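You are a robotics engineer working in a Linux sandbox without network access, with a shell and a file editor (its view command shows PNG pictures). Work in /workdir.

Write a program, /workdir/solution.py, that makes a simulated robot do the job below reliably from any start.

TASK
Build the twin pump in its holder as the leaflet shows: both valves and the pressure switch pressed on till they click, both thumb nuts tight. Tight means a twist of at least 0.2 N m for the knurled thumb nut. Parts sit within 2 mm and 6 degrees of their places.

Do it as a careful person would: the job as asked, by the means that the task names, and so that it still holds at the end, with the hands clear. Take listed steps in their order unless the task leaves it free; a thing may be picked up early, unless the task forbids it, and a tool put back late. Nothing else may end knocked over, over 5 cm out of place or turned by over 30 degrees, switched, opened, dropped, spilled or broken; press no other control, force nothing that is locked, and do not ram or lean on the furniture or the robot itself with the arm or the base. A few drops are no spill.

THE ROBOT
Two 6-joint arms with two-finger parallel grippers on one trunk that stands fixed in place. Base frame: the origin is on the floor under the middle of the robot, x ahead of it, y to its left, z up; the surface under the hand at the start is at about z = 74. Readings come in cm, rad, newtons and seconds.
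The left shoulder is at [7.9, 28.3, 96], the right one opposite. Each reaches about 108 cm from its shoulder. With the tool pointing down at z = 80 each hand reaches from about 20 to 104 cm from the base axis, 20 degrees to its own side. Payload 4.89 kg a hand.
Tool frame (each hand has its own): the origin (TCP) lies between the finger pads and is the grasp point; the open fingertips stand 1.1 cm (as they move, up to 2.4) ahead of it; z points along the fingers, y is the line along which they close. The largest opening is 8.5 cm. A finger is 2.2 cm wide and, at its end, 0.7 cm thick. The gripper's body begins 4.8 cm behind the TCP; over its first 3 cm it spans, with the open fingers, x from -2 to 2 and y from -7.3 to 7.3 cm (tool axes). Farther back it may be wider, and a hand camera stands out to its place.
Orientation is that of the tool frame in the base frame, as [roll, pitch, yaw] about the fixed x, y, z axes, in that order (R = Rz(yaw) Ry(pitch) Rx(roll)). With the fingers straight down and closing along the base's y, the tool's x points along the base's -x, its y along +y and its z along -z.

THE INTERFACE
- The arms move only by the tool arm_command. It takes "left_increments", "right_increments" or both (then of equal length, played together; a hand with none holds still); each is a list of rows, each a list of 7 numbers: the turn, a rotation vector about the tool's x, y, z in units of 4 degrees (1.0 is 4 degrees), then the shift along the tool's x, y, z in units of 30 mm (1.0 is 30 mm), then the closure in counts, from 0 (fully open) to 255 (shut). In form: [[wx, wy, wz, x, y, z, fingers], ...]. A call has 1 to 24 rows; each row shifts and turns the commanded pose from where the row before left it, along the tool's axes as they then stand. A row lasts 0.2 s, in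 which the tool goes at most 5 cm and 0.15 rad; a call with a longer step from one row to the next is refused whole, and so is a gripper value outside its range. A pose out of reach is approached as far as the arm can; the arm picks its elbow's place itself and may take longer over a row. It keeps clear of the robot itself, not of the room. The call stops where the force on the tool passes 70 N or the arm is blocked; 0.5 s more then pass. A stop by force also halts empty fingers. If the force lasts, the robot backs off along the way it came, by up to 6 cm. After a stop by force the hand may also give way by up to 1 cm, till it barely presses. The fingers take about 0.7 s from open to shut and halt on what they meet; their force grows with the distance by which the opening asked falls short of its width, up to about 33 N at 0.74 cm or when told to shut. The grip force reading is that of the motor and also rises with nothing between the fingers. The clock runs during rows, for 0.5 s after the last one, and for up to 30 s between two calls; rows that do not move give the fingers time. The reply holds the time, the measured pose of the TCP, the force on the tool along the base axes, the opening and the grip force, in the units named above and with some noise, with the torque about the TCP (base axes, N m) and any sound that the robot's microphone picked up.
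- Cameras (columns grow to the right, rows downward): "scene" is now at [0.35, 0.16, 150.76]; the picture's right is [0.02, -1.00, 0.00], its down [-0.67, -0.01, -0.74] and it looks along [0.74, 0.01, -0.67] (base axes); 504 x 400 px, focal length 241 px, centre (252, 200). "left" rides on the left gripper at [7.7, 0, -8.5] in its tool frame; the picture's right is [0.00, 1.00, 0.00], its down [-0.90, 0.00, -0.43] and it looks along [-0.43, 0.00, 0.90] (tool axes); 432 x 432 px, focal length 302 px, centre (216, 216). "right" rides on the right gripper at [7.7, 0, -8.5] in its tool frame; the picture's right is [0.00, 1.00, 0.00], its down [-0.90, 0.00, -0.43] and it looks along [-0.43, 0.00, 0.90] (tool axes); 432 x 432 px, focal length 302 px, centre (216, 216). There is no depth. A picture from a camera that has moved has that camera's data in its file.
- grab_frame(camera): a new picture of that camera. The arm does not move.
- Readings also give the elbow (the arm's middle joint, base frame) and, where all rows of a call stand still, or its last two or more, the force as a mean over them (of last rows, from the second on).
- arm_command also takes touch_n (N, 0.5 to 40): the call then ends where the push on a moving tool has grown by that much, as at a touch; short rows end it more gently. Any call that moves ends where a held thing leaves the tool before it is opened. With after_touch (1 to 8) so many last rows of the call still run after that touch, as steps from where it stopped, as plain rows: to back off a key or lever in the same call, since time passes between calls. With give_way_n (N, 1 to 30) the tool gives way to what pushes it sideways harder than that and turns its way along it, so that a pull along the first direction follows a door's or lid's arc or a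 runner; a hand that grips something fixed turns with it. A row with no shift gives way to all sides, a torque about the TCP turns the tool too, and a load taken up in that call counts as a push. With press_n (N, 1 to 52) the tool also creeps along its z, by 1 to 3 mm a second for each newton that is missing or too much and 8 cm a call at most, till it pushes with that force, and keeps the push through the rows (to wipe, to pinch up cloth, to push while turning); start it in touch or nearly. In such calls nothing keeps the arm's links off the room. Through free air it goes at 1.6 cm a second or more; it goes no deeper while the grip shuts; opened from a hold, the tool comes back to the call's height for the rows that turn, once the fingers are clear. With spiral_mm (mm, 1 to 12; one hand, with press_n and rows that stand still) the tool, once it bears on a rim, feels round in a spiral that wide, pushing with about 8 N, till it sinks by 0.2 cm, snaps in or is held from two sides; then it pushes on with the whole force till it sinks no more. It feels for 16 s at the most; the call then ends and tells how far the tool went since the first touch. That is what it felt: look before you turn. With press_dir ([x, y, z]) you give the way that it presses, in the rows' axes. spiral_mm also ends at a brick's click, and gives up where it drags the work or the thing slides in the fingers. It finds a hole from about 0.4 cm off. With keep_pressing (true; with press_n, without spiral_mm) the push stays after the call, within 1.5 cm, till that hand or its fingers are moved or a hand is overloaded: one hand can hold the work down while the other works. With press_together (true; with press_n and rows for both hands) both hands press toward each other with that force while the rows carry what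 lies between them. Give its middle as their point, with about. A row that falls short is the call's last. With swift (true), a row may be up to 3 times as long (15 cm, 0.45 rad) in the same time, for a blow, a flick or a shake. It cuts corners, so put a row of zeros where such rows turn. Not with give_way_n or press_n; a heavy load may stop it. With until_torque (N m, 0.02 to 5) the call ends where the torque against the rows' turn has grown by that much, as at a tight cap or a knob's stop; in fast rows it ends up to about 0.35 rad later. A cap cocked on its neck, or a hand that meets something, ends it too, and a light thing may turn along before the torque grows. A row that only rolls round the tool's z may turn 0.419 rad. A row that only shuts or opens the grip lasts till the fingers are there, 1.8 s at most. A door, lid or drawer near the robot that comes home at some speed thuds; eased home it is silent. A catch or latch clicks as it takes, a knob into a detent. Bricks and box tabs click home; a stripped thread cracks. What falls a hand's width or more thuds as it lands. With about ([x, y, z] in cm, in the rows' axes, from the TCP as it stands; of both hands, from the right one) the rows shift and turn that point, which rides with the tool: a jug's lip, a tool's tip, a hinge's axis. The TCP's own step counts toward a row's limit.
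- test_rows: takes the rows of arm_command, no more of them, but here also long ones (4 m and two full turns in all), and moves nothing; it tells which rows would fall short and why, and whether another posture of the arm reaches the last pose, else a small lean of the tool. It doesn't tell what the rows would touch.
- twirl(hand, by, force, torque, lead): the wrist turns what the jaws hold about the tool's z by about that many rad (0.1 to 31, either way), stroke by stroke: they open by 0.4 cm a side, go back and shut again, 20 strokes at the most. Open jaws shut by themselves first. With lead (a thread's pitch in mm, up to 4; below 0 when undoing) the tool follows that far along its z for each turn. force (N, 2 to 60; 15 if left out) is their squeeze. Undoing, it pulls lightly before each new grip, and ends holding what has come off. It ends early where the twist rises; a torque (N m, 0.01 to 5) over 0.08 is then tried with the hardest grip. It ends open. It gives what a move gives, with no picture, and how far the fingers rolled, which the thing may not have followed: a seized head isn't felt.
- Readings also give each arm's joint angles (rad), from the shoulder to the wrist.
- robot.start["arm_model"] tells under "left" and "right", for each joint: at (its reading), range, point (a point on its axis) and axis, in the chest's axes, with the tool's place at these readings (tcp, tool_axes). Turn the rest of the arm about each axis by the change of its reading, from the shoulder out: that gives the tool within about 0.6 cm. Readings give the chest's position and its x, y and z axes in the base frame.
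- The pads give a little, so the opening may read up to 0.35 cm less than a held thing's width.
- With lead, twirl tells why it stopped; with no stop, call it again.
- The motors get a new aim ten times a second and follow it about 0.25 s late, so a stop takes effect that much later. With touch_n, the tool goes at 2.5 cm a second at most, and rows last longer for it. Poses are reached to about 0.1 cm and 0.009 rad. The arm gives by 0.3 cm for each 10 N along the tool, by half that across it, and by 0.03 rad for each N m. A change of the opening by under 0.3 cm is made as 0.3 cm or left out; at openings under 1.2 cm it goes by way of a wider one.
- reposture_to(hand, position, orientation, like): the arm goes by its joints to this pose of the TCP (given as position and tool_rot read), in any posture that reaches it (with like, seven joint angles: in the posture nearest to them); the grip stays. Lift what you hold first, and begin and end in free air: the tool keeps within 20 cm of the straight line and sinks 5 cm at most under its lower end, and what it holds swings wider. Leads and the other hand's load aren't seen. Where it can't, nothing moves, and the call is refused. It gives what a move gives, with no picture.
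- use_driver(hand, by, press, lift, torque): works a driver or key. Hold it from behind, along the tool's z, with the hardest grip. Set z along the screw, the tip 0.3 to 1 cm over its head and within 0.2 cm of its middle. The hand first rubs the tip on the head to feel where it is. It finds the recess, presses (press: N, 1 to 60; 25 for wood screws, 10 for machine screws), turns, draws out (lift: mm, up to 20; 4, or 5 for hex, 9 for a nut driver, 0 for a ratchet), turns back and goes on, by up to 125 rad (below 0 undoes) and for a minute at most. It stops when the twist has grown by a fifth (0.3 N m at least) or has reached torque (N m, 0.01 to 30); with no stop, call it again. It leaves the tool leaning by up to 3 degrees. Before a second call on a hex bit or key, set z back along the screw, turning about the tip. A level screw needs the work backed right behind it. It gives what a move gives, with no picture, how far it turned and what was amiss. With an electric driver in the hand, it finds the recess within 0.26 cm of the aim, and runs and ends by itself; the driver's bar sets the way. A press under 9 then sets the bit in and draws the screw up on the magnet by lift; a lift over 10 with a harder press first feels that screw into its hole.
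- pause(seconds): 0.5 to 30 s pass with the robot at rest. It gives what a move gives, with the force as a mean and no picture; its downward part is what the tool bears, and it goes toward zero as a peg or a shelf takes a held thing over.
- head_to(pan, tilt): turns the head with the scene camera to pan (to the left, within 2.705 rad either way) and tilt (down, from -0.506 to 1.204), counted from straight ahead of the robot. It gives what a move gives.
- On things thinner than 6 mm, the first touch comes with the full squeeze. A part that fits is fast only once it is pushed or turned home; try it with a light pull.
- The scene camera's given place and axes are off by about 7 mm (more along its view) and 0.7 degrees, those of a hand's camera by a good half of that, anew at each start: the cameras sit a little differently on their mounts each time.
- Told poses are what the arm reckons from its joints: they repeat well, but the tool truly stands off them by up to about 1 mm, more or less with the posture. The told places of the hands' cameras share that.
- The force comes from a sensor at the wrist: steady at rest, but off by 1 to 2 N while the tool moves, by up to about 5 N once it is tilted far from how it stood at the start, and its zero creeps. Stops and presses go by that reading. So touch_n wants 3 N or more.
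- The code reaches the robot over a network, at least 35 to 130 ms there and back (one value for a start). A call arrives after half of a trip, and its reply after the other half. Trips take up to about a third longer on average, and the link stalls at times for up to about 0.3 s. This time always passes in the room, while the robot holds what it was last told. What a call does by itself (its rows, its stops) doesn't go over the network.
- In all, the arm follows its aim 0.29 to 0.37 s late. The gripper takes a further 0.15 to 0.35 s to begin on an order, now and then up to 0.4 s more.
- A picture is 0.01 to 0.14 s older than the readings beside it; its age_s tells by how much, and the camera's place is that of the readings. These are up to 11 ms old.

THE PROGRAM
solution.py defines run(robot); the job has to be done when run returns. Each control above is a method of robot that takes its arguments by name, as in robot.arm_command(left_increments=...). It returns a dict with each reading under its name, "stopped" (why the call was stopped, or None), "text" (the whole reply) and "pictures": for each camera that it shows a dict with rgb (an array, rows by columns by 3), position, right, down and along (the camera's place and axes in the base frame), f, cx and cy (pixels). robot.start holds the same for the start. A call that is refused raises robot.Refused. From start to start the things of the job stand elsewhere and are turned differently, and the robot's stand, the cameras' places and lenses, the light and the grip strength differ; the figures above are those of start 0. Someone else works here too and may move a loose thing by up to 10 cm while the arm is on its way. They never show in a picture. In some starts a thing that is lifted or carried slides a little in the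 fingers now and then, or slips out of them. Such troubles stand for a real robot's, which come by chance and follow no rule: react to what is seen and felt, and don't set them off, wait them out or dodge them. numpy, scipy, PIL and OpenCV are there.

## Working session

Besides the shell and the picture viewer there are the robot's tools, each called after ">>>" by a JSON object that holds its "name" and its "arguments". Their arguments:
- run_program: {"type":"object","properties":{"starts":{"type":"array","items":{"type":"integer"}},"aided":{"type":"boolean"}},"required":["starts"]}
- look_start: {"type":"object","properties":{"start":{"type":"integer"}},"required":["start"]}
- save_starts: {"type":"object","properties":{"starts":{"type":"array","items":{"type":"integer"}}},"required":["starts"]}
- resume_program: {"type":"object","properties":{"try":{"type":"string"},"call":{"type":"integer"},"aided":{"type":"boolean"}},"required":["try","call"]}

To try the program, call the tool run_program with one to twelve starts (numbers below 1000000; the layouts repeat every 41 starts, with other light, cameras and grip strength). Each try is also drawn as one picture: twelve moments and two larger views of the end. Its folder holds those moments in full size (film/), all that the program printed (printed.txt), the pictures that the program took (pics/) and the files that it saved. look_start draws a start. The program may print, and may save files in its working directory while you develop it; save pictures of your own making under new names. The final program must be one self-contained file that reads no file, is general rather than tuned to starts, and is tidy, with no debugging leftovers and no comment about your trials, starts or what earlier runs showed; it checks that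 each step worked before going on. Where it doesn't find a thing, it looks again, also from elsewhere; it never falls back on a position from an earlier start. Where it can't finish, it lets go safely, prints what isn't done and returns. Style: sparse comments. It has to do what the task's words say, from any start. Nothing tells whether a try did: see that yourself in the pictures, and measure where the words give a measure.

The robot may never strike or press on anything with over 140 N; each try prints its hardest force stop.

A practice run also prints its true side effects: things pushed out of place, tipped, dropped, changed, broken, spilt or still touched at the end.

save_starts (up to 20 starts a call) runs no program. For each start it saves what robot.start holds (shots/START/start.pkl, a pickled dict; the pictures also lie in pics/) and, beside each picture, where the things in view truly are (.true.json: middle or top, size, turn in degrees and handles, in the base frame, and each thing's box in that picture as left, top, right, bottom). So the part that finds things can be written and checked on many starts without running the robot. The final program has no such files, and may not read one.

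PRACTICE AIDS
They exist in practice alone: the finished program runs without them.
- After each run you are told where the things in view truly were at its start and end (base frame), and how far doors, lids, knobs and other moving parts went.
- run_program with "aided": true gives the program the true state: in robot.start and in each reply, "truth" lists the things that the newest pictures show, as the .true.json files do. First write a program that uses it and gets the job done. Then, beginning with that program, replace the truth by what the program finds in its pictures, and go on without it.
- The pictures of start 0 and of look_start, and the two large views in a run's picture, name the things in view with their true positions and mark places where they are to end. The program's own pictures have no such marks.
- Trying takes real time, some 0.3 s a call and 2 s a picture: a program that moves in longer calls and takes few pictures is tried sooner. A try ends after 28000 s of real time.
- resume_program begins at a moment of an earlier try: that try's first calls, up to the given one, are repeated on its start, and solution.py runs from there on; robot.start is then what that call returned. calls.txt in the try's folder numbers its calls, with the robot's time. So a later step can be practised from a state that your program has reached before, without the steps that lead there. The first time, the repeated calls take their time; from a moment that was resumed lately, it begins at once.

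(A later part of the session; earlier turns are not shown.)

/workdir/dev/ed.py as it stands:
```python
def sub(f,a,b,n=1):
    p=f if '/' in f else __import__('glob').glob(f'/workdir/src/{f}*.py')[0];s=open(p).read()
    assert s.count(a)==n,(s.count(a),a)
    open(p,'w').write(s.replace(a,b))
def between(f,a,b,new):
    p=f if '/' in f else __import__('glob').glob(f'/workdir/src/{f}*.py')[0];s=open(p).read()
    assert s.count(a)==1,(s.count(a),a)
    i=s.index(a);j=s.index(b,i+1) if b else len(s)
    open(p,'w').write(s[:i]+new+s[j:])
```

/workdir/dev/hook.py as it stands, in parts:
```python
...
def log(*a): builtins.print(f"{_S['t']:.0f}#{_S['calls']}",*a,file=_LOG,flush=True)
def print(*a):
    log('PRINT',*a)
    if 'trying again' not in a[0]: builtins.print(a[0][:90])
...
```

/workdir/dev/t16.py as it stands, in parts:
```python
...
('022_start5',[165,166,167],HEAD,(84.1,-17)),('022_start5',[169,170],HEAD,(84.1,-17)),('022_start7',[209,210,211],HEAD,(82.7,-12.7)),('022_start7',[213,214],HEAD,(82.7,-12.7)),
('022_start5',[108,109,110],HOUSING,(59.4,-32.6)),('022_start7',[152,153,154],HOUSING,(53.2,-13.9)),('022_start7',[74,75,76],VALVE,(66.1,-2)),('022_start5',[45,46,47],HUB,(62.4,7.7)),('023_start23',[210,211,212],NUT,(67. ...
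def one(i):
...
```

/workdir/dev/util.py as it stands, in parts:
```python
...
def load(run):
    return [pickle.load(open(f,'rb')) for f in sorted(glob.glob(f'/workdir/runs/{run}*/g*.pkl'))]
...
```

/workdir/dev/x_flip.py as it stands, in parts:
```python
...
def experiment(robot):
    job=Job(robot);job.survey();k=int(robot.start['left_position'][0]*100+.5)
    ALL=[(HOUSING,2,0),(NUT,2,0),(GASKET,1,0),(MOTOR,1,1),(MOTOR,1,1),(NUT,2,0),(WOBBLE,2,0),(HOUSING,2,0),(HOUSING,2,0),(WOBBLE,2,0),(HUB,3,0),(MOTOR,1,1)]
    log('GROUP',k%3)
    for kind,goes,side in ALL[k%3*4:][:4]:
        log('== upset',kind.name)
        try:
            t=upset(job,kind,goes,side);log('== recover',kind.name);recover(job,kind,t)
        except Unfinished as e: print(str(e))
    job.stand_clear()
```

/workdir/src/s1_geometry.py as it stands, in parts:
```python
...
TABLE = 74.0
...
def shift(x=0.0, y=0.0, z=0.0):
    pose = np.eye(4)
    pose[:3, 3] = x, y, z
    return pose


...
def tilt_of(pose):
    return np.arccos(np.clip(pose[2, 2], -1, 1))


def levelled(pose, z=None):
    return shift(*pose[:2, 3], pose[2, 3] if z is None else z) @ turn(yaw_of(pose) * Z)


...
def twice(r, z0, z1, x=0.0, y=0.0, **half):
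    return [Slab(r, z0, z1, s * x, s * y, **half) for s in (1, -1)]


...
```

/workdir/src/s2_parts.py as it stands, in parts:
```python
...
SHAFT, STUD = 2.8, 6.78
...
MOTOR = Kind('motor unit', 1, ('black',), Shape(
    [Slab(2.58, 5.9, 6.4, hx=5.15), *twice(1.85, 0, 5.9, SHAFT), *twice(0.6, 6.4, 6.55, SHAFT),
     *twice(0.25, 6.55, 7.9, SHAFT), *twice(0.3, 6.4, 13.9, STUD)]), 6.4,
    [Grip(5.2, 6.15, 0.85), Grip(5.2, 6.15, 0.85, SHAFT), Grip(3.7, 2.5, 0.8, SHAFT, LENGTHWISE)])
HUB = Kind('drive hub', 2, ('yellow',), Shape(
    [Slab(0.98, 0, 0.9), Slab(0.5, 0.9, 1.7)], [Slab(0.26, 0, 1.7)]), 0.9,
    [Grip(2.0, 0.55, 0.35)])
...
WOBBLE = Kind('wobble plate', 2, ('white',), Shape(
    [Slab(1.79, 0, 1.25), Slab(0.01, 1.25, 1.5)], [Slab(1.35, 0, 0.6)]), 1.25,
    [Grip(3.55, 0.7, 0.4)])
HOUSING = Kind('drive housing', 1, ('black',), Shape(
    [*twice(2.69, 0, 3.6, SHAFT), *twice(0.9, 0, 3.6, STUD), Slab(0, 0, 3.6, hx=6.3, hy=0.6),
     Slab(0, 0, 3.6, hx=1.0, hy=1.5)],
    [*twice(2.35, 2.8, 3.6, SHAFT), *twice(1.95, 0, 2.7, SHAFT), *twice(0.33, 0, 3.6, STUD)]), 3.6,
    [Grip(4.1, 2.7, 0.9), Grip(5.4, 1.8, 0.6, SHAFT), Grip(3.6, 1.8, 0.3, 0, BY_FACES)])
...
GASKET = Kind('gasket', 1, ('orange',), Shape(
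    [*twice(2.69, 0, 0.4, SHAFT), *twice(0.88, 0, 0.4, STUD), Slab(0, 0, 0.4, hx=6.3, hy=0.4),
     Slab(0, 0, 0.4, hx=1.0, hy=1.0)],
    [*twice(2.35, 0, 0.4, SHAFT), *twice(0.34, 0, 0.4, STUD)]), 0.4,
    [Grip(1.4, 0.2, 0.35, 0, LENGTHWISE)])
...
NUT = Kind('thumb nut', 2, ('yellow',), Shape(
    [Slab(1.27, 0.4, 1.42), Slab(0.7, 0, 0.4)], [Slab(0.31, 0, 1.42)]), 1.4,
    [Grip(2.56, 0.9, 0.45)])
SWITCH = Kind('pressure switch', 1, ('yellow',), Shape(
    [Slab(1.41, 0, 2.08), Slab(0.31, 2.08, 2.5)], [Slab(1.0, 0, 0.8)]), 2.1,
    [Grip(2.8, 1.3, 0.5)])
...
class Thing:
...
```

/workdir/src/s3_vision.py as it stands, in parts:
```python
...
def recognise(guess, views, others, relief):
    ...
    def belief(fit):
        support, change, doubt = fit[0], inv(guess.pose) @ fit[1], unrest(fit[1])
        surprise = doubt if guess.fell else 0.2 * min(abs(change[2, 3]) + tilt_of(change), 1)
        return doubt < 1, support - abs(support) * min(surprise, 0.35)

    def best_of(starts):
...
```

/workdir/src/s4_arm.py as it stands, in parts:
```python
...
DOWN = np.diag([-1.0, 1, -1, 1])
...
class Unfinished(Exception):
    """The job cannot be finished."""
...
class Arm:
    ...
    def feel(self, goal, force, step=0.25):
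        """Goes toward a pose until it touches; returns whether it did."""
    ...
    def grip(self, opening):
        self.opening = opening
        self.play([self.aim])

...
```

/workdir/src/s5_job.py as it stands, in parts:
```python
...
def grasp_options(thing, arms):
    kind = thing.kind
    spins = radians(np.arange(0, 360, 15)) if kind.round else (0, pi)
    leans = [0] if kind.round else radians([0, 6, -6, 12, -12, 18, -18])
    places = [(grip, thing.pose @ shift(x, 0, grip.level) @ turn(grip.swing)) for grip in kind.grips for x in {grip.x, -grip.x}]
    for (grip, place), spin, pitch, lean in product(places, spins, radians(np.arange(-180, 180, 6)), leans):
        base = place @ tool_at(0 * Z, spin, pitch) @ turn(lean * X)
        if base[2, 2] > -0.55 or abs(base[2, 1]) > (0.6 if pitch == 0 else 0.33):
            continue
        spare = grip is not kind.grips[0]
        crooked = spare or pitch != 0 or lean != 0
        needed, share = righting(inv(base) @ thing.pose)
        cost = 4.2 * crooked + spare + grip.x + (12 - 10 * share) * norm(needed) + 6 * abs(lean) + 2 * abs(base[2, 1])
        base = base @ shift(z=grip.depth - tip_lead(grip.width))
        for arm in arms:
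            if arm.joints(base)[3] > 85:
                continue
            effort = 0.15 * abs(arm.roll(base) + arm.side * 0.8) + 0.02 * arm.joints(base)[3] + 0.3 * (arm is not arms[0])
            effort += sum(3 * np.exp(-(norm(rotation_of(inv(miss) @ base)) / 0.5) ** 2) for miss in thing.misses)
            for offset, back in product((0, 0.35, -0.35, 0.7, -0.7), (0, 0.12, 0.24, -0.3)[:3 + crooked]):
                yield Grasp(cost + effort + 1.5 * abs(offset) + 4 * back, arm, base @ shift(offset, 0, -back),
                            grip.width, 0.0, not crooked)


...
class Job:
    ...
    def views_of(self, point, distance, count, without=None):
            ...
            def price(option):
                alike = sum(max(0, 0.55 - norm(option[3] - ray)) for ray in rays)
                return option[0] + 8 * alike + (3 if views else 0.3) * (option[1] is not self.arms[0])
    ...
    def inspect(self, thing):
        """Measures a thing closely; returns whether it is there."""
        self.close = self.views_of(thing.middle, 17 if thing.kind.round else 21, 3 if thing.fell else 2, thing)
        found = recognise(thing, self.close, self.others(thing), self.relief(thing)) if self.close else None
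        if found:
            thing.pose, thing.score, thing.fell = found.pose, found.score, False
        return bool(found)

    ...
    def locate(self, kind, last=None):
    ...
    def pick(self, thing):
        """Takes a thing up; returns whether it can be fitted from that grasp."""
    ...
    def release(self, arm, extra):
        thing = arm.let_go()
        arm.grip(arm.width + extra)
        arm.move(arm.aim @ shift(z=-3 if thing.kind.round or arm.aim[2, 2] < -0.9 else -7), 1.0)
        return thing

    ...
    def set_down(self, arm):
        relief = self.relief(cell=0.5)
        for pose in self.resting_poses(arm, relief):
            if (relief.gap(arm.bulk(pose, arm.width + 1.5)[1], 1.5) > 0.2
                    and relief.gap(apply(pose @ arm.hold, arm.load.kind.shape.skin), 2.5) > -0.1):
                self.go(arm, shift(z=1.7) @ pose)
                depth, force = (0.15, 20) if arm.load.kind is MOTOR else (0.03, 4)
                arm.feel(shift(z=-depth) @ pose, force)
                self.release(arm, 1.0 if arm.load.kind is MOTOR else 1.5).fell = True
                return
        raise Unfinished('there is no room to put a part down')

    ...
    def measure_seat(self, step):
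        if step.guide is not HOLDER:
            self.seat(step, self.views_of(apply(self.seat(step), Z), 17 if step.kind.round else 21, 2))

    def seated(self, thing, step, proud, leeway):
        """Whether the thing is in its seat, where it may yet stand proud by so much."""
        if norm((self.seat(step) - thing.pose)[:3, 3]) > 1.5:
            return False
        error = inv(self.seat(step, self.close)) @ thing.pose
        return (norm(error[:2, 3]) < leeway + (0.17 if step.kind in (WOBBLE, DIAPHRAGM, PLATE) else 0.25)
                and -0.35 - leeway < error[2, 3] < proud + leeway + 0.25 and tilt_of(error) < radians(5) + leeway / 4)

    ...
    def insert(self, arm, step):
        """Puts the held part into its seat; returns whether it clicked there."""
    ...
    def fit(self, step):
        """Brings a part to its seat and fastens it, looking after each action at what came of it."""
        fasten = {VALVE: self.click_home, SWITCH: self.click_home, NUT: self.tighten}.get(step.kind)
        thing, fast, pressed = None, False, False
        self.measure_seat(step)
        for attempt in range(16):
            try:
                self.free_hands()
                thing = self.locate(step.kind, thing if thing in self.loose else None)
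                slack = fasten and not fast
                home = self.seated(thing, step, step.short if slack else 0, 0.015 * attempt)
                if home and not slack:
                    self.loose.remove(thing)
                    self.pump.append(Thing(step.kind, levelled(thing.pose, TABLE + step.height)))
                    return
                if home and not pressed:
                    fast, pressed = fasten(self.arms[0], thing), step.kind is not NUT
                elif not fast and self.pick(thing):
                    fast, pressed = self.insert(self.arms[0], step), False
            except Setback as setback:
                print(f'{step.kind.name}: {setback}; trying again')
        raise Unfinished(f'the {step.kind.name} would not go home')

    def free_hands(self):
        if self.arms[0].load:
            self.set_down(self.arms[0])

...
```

View /workdir/pics/t.png

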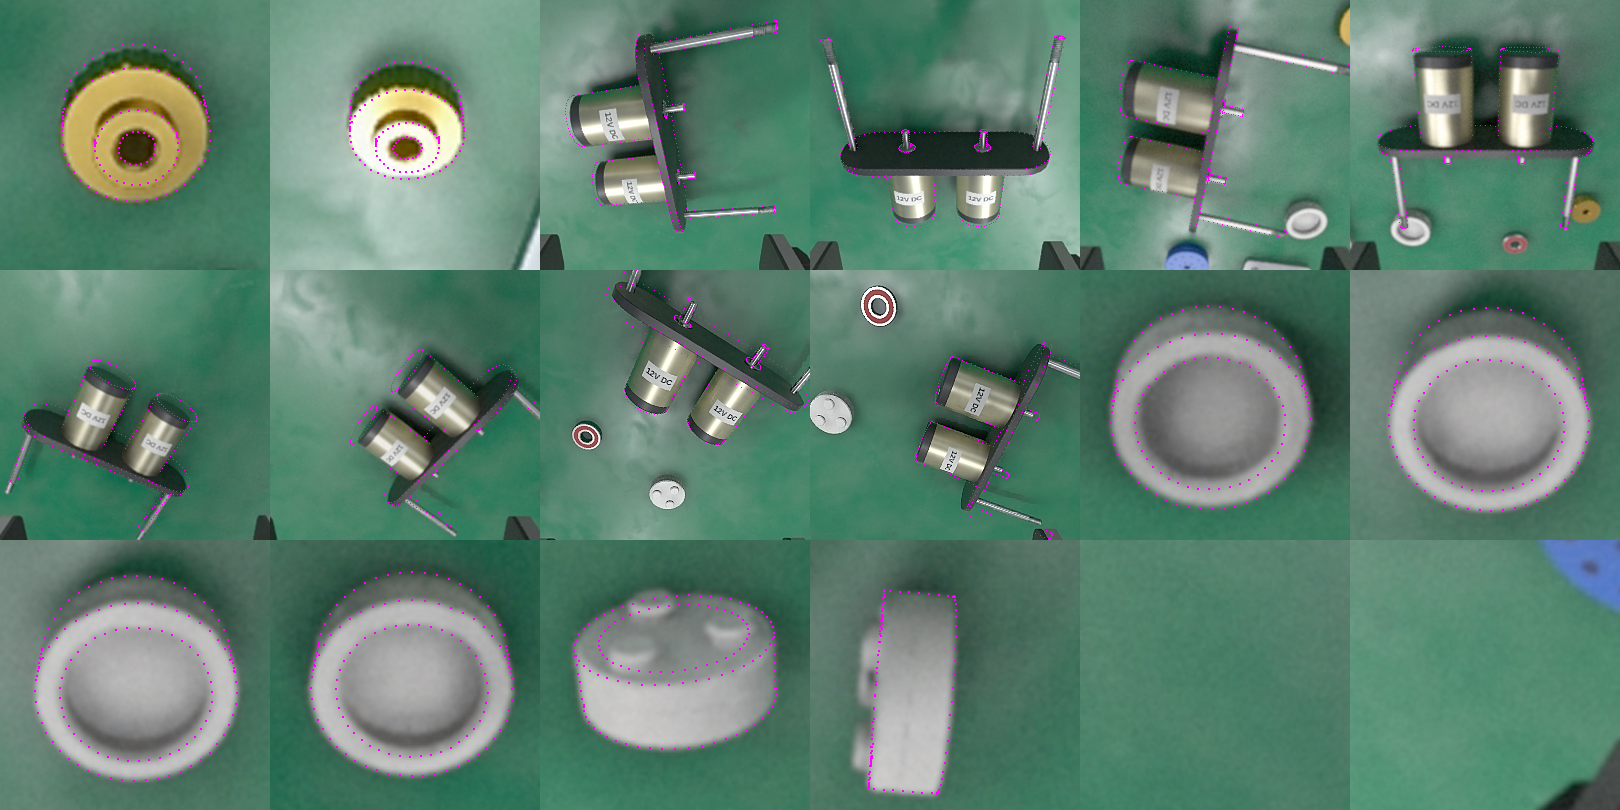

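```bash
cd /workdir/dev && cat > e.py <<'EOF'
from ed import *
sub('s2',"*twice(1.85, 0, 5.9, SHAFT)","*twice(1.85, 0.2, 5.9, SHAFT)")
sub('s5',"""                depth, force = (0.15, 20) if arm.load.kind is MOTOR else (0.03, 4)
                arm.feel(shift(z=-depth) @ pose, force)
                self.release(arm, 1.0 if arm.load.kind is MOTOR else 1.5).fell = True
""","""                force, extra = (20, 1.0) if arm.load.kind is MOTOR else (4, 1.5)
                arm.feel(shift(z=-0.03) @ pose, force)
                self.release(arm, extra).fell = True
""")
sub('s3',"""        surprise = doubt if guess.fell else 0.2 * min(abs(change[2, 3]) + tilt_of(change), 1)
        return doubt < 1, support - abs(support) * min(surprise, 0.35)
""","""        if guess.fell:
            surprise = min(doubt, 0.35) + 0.1 * (tilt_of(change) > 2.3)
        else:
            surprise = 0.2 * min(abs(change[2, 3]) + tilt_of(change), 1)
        return doubt < 1, support - abs(support) * surprise
""")
sub('s5',"max(0, 0.55 - norm(option[3] - ray))","max(0, 0.15 + 0.2 * count - norm(option[3] - ray))")
between('s5',"        thing, fast, pressed = None, False, False\n","    def free_hands",'''        thing, fast, pressed, leeway = None, False, False, -0.05
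        self.measure_seat(step)
        for _ in range(24):
            try:
                self.free_hands()
                thing = self.locate(step.kind, thing if thing in self.loose else None)
                slack = fasten and not fast
                home = self.seated(thing, step, step.short if slack else 0, max(leeway, 0))
                if home and not slack:
                    self.loose.remove(thing)
                    self.pump.append(Thing(step.kind, levelled(thing.pose, TABLE + step.height)))
                    return
                if home and not pressed:
                    fast, pressed = fasten(self.arms[0], thing), step.kind is not NUT
                elif fast:
                    thing.fell, leeway = True, min(leeway + 0.05, 0.2)
                elif self.pick(thing):
                    fast, pressed = self.insert(self.arms[0], step), False
                    leeway = min(leeway + 0.05, 0.2)  # each time the hand feels it home, the pictures count less
            except Setback as setback:
                print(f'{step.kind.name}: {setback}; trying again')
        raise Unfinished(f'the {step.kind.name} would not go home')

''')
sub('./t16.py',"SWITCH,(78,-2)","SWITCH,(77,12.5)")
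EOF
python3 e.py; python3 t16.py; python3 t8.py 023_start1 023_start23 fell
```

```text
022_start7 [86, 87, 88] thumb nut (array([64.11, 14.46, 75.26]), 93, np.float64(0.42)) 1.8
022_start7 [125, 126, 127] thumb nut (array([64.13, 14.4 , 75.33]), 91, np.float64(0.48)) 1.8
022_start5 [83, 84, 85] thumb nut (array([68.17, 10.73, 75.33]), 91, np.float64(0.48)) 1.6
022_start5 [169, 170] pump head (array([ 84.23, -17.09,  75.46]), 179, np.float64(0.67)) 6.1
022_start5 [165, 166, 167] pump head (array([ 84.07, -16.99,  75.53]), 179, np.float64(0.61)) 8.8
022_start7 [213, 214] pump head (array([ 82.71, -12.75,  75.47]), 179, np.float64(0.62)) 5.2
022_start7 [209, 210, 211] pump head (array([ 82.73, -12.74,  75.45]), 179, np.float64(0.63)) 8.0
022_start5 [108, 109, 110] drive housing (array([ 59.37, -32.65,  75.8 ]), 0, np.float64(0.65)) 9.1
022_start7 [74, 75, 76] umbrella valve (array([65.5 , -2.27, 74.93]), 111, np.float64(0.54)) 1.4
022_start7 [152, 153, 154] drive housing (array([ 53.21, -13.88,  75.8 ]), 0, np.float64(0.71)) 9.2
022_start5 [45, 46, 47] drive hub (array([63.11,  7.83, 74.91]), 121, np.float64(0.61)) 1.5
023_start23 [210, 211, 212] thumb nut (array([67.22,  7.39, 74.68]), 178, np.float64(0.66)) 1.7
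026_start5 [100, 101, 102] motor unit (array([77.12, 41.21, 76.74]), 83, np.float64(0.57)) 6.3
026_start21 [137, 138, 139] motor unit (array([60.53, 26.97, 76.61]), 83, np.float64(0.47)) 6.0
026_start10 [57, 58] motor unit (array([82.57, 29.55, 76.61]), 88, np.float64(0.36)) 3.9
026_start21 [81, 82] wobble plate (array([70.11, 19.93, 74.89]), 179, np.float64(0.72)) 1.0
026_start21 [85, 86] wobble plate (array([70.05, 19.9 , 74.86]), 179, np.float64(0.75)) 1.0
025_start4 [97, 98, 99] motor unit (array([50.57, 51.63, 76.53]), 92, np.float64(0.37)) 6.4
026_start21 [76, 77, 78] wobble plate (array([69.57, 19.63, 75.88]), 89, np.float64(0.56)) 1.5
025_start21 [113, 114, 115] pressure switch (array([77.08, 13.01, 75.57]), 91, np.float64(0.5)) 1.5
023_start19 [60, 61] drive hub 74.0 [-0.1  -0.17  0.  ] t0 s0.79
023_start19 [98, 99] wobble plate 74.0 [-0.12 -0.17  0.  ] t0 s0.83
023_start19 [139, 140] diaphragm 83.8 [-0.15 -0.12 -0.05] t0 s0.70
023_start19 [148, 149] diaphragm 83.8 [-0.11 -0.16 -0.1 ] t0 s0.73
023_start19 [233, 234] pressure switch 87.4 [-0.15 -0.11  0.12] t0 s0.75
023_start19 [235, 236] pressure switch 87.3 [-0.16 -0.15  0.07] t0 s0.74
023_start23 [137, 138] diaphragm 83.8 [-0.    0.04  0.28] t0 s0.63
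023_start23 [167, 168] umbrella valve 85.2 [ 0.04  0.06 -0.02] t5 s0.74
219
```

```bash
cd /workdir/dev && cat > e.py <<'EOF'
from ed import *
sub('s5',"""                self.free_hands()
                thing = self.locate(step.kind, thing if thing in self.loose else None)
                slack =""","""                self.free_hands()
                if fast:
                    self.inspect(thing)
                else:
                    thing = self.locate(step.kind, thing if thing in self.loose else None)
                slack =""")
sub('./x_flip.py',"ALL=[(HOUSING,2,0),(NUT,2,0),(GASKET,1,0),(MOTOR,1,1),(MOTOR,1,1),(NUT,2,0),(WOBBLE,2,0),(HOUSING,2,0),(HOUSING,2,0),(WOBBLE,2,0),(HUB,3,0),(MOTOR,1,1)]",
"ALL=[(HOUSING,2,0),(MOTOR,1,1),(WOBBLE,2,0),(SWITCH,2,0)]*3")
EOF
python3 e.py; cd ..; dev/mk dev/x_flip.py; python3 -c "import solution"
```

```text
(no output)
```

>>> {"name": "run_program", "arguments": {"starts": [5,10,21], "aided": true}}

```text
start 5: the program ran to its end; ended at 761 s after 318 calls; force stops 0; side effects: none; picture: runs/027_start5/film.png
truly, at the start (base frame, cm): twin motor unit middle [77.0, 37.6, 80.9], turned -42.0 degrees; brass drive hub middle [68.4, 5.1, 74.8], turned -152.0 degrees; hub bearing middle [64.3, 26.7, 74.4], turned 155.0 degrees; wobble plate middle [93.0, 27.0, 74.8], turned -9.0 degrees; twin pump diaphragm middle [62.2, -3.7, 74.6], turned -170.0 degrees; valve plate middle [56.1, -12.8, 74.7], turned 31.0 degrees; brass drive hub middle [86.8, 4.9, 74.8], turned 52.0 degrees; hub bearing middle [92.9, 7.6, 74.4], turned -170.0 degrees; wobble plate middle [55.7, 7.8, 74.8], turned 170.0 degrees; twin pump diaphragm middle [79.3, -0.1, 74.6], turned -132.0 degrees; valve plate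 middle [88.5, -1.1, 74.7], turned -89.0 degrees; drive housing middle [62.7, -29.1, 75.8], turned -138.0 degrees; head gasket middle [93.0, -25.2, 75.9], turned -90.0 degrees; twin pump head middle [77.7, -28.3, 75.6], turned -103.0 degrees; knurled thumb nut middle [58.1, 14.8, 74.7], turned -78.0 degrees; umbrella valve middle [88.0, -28.2, 75.3], turned -90.0 degrees
truly, at the end (base frame, cm): twin motor unit middle [73.8, 35.8, 80.9], turned -39.0 degrees; brass drive hub middle [68.4, 5.1, 74.8], turned -152.0 degrees; hub bearing middle [64.3, 26.7, 74.4], turned 155.0 degrees; wobble plate middle [93.0, 27.0, 74.8], turned -9.0 degrees; twin pump diaphragm middle [62.2, -3.7, 74.6], turned -170.0 degrees; valve plate middle [56.1, -12.8, 74.7], turned 31.0 degrees; brass drive hub middle [86.8, 4.9, 74.8], turned 52.0 degrees; hub bearing middle [92.9, 7.6, 74.4], turned -170.0 degrees; wobble plate middle [53.9, 7.8, 74.8], turned -164.0 degrees; twin pump diaphragm middle [79.3, -0.1, 74.6], turned -132.0 degrees; valve plate middle [88.5, -1.1, 74.7], turned -89.0 degrees; drive housing middle [52.9, -32.6, 75.8], turned -91.0 degrees; head gasket middle [93.0, -25.2, 75.9], turned -90.0 degrees; twin pump head middle [77.7, -28.3, 75.6], turned -103.0 degrees; umbrella valve middle [90.7, -44.3, 74.8], turned -136.0 degrees; knurled thumb nut middle [58.1, 14.8, 74.7], turned -78.0 degrees

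start 10: the program ran to its end; ended at 930 s after 385 calls; force stops 0; side effects: none; picture: runs/027_start10/film.png
truly, at the start (base frame, cm): twin motor unit middle [83.5, 28.0, 80.9], turned 127.0 degrees; hub bearing middle [84.3, 3.0, 74.4], turned 112.0 degrees; wobble plate middle [76.0, -0.5, 74.8], turned -162.0 degrees; twin pump diaphragm middle [57.8, 5.6, 74.6], turned -82.0 degrees; valve plate middle [64.7, 12.4, 74.7], turned 92.0 degrees; brass drive hub middle [62.1, -1.6, 74.8], turned 31.0 degrees; hub bearing middle [72.7, 19.1, 74.4], turned -170.0 degrees; wobble plate middle [80.8, 14.2, 74.8], turned 54.0 degrees; twin pump diaphragm middle [47.5, 13.9, 74.6], turned 141.0 degrees; valve plate middle [62.2, -10.4, 74.7], turned -87.0 degrees; drive housing middle [55.6, -22.0, 75.8], turned -23.0 degrees; head gasket middle [88.1, -36.4, 75.9], turned -82.0 degrees; twin pump head middle [72.7, -46.0, 75.6], turned 99.0 degrees; knurled thumb nut middle [69.4, -24.8, 74.7], turned -122.0 degrees; umbrella valve middle [72.3, -32.0, 74.8], turned 74.0 degrees; knurled thumb nut middle [96.2, -40.5, 74.7], turned 155.0 degrees
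truly, at the end (base frame, cm): twin motor unit middle [86.3, 29.4, 80.9], turned -160.0 degrees; brass drive hub middle [76.7, -6.4, 74.8], turned -72.0 degrees; hub bearing middle [84.3, 3.0, 74.4], turned 112.0 degrees; wobble plate middle [76.0, 3.9, 74.8], turned 16.0 degrees; twin pump diaphragm middle [57.8, 5.6, 74.6], turned -82.0 degrees; valve plate middle [64.7, 12.4, 74.7], turned 92.0 degrees; brass drive hub middle [62.1, -1.6, 74.8], turned 31.0 degrees; wobble plate middle [80.8, 14.2, 74.8], turned 54.0 degrees; twin pump diaphragm middle [47.5, 13.9, 74.6], turned 141.0 degrees; valve plate middle [62.2, -10.4, 74.7], turned -87.0 degrees; drive housing middle [47.2, -41.3, 75.8], turned 27.0 degrees; head gasket middle [88.1, -36.4, 75.9], turned -82.0 degrees; twin pump head middle [72.7, -46.0, 75.6], turned 99.0 degrees; umbrella valve middle [92.3, -18.0, 74.8], turned 66.0 degrees; umbrella valve middle [72.3, -32.0, 74.8], turned 74.0 degrees; knurled thumb nut middle [96.2, -40.5, 74.7], turned 155.0 degrees

start 21: the program ran to its end; ended at 796 s after 329 calls; force stops 0; side effects: none; picture: runs/027_start21/film.png
truly, at the start (base frame, cm): twin motor unit middle [91.0, 30.1, 80.9], turned -93.0 degrees; brass drive hub middle [72.8, -6.5, 74.8], turned 153.0 degrees; hub bearing middle [93.1, 17.1, 74.4], turned 29.0 degrees; wobble plate middle [69.4, 16.0, 74.8], turned 128.0 degrees; twin pump diaphragm middle [77.2, 43.9, 74.6], turned 52.0 degrees; valve plate middle [63.1, 7.4, 74.7], turned -12.0 degrees; hub bearing middle [72.3, 30.1, 74.4], turned -8.0 degrees; wobble plate middle [87.7, 8.7, 74.8], turned 20.0 degrees; twin pump diaphragm middle [60.3, 46.0, 74.6], turned -168.0 degrees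; valve plate middle [76.4, 5.7, 74.7], turned -18.0 degrees; drive housing middle [56.2, -11.4, 75.8], turned 149.0 degrees; head gasket middle [94.6, -20.1, 75.9], turned -86.0 degrees; twin pump head middle [73.0, -22.2, 75.6], turned -92.0 degrees; umbrella valve middle [82.5, 7.5, 74.8], turned -75.0 degrees; knurled thumb nut middle [67.4, 36.2, 74.7], turned -34.0 degrees; umbrella valve middle [69.2, -36.0, 74.8], turned -64.0 degrees
truly, at the end (base frame, cm): twin motor unit middle [54.0, 12.0, 80.9], turned -101.0 degrees; brass drive hub middle [72.8, -6.5, 74.8], turned 153.0 degrees; wobble plate middle [69.9, 19.9, 74.8], turned 44.0 degrees; twin pump diaphragm middle [77.2, 43.9, 74.6], turned 52.0 degrees; valve plate middle [63.1, 7.4, 74.7], turned -12.0 degrees; hub bearing middle [72.3, 30.1, 74.4], turned -8.0 degrees; wobble plate middle [87.7, 8.7, 74.8], turned 20.0 degrees; twin pump diaphragm middle [60.3, 46.0, 74.6], turned -168.0 degrees; valve plate middle [76.4, 5.7, 74.7], turned -18.0 degrees; drive housing middle [46.8, -20.6, 75.8], turned -76.0 degrees; head gasket middle [94.6, -20.1, 75.9], turned -86.0 degrees; twin pump head middle [73.0, -22.2, 75.6], turned -92.0 degrees; umbrella valve middle [82.5, 7.5, 74.8], turned -75.0 degrees; umbrella valve middle [69.2, -36.0, 74.8], turned -64.0 degrees; knurled thumb nut middle [80.3, 25.9, 74.7], turned 93.0 degrees; pressure switch middle [80.1, -8.1, 75.3], turned -15.0 degrees
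```

```bash
cd /workdir; dev/rec 027
```

```text
## 027_start10
drive housing: 36:t0(0) g[0,54] 40:t90(90) g[0,-48] 45:t90(90) || g[0,36] d[-45,0] 50:t90(90) g[0,-36] d[-45,0] 55:t90(90) g[0,-24] d[45,0] 60:t90(90) g[0,-42] d[-45,0] 65:t90(90) g[0,-12] d[-45,0] 70:t0(0) OK
motor unit: 73:t0(0) g[18,0] 77:t82(83) || g[0,-22] <the fingers met something> 81:t82(83) g[0,22] d[-1,-42] 85:t0(0) OK
wobble plate: 88:t0(0) g[0,54] 92:t179(180) || g[0,-47] d[0,42] 97:t88(90) g[-2,52] d[0,-36] 102:t0(0) OK
pressure switch: 105:t0(0) g[0,54] 109:t90(90) g[6,54] 114:t180 || g[0,54] d[0,-36] 119:t88 g[5,-34] d[0,54] 124:t0(0) OK
## 027_start21
drive housing: 36:t0(0) g[0,54] 40:t90(90) g[0,-48] 45:t89(90) || g[-1,-6] d[-45,0] 50:t0(0) OK
motor unit: 53:t0(0) g[18,0] 57:t82(83) || g[0,16] d[0,-42] 62:t84(83) g[0,-24] d[0,55] 67:t0(0) OK
wobble plate: 70:t0(0) g[0,54] 74:t180 || g[0,-42] d[0,48] 79:t90(90) g[-14,-36] d[0,54] 84:t0(0) OK
pressure switch: 87:t0(0) g[0,54] 91:t90(90) g[-4,54] 96:t180(180) || g[0,-42] d[0,48] 101:t89(90) g[-6,-35] d[0,54] 106:t0(0) OK
## /027_start5
drive housing: 36:t0(0) g[0,54] 40:t90(90) g[0,-44] 45:t90(90) || g[0,48] d[-45,0] 50:t90(90) g[0,48] d[45,0] 55:t90(90) g[0,-18] d[-45,0] 60:t0(0) OK
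motor unit: 63:t0(0) g[18,0] 67:t83(83) || g[0,-23] d[0,55] 72:t0(0) OK
wobble plate: 75:t0(0) g[0,54] 79:t179(180) || g[0,53] d[0,-36] 84:t91(90) g[-3,55] d[0,-36] 89:t0(0) OK
pressure switch: 92:t0(0) g[0,54] 96:t164(163) || g[-6,56] d[0,-18] 101:t88(90) g[-6,46] d[0,-42] 106:t0(0) OK
```

```bash
cd /workdir/dev && cat > e.py <<'EOF'
from ed import *
sub('s5',"""        cost = 4.2 * crooked + spare + grip.x + (12 - 10 * share) * norm(needed) + 6 * abs(lean) + 2 * abs(base[2, 1])
""","""        cost = 4.2 * crooked + spare + grip.x + (12 - 10 * share) * norm(needed)
        cost += 6 * abs(lean) + 2 * abs(base[2, 1]) + 0.7 * tilt_of(base @ DOWN)
""")
EOF
python3 e.py; cd ..; dev/mk; python3 -c "import solution"; cp -r src bak/src028
cat > dev/ev <<'EOF'
#!/bin/bash
for d in /workdir/runs/$1_*; do echo "## ${d##*/} $(grep -c 'snap' $d/log.txt) snaps $(grep -c 'rose to the torque' $d/log.txt) tight"; grep -h "trying again\|Stopped\|STUCK\|NOT SEATED\|TOUCH\|Error\|SPIRAL\|MISSING \['" $d/log.txt | sed 's/; trying again//; s/PRINT //; s/  */ /g' | cut -c1-100; done
EOF
chmod +x dev/ev
```

```text
(no output)
```

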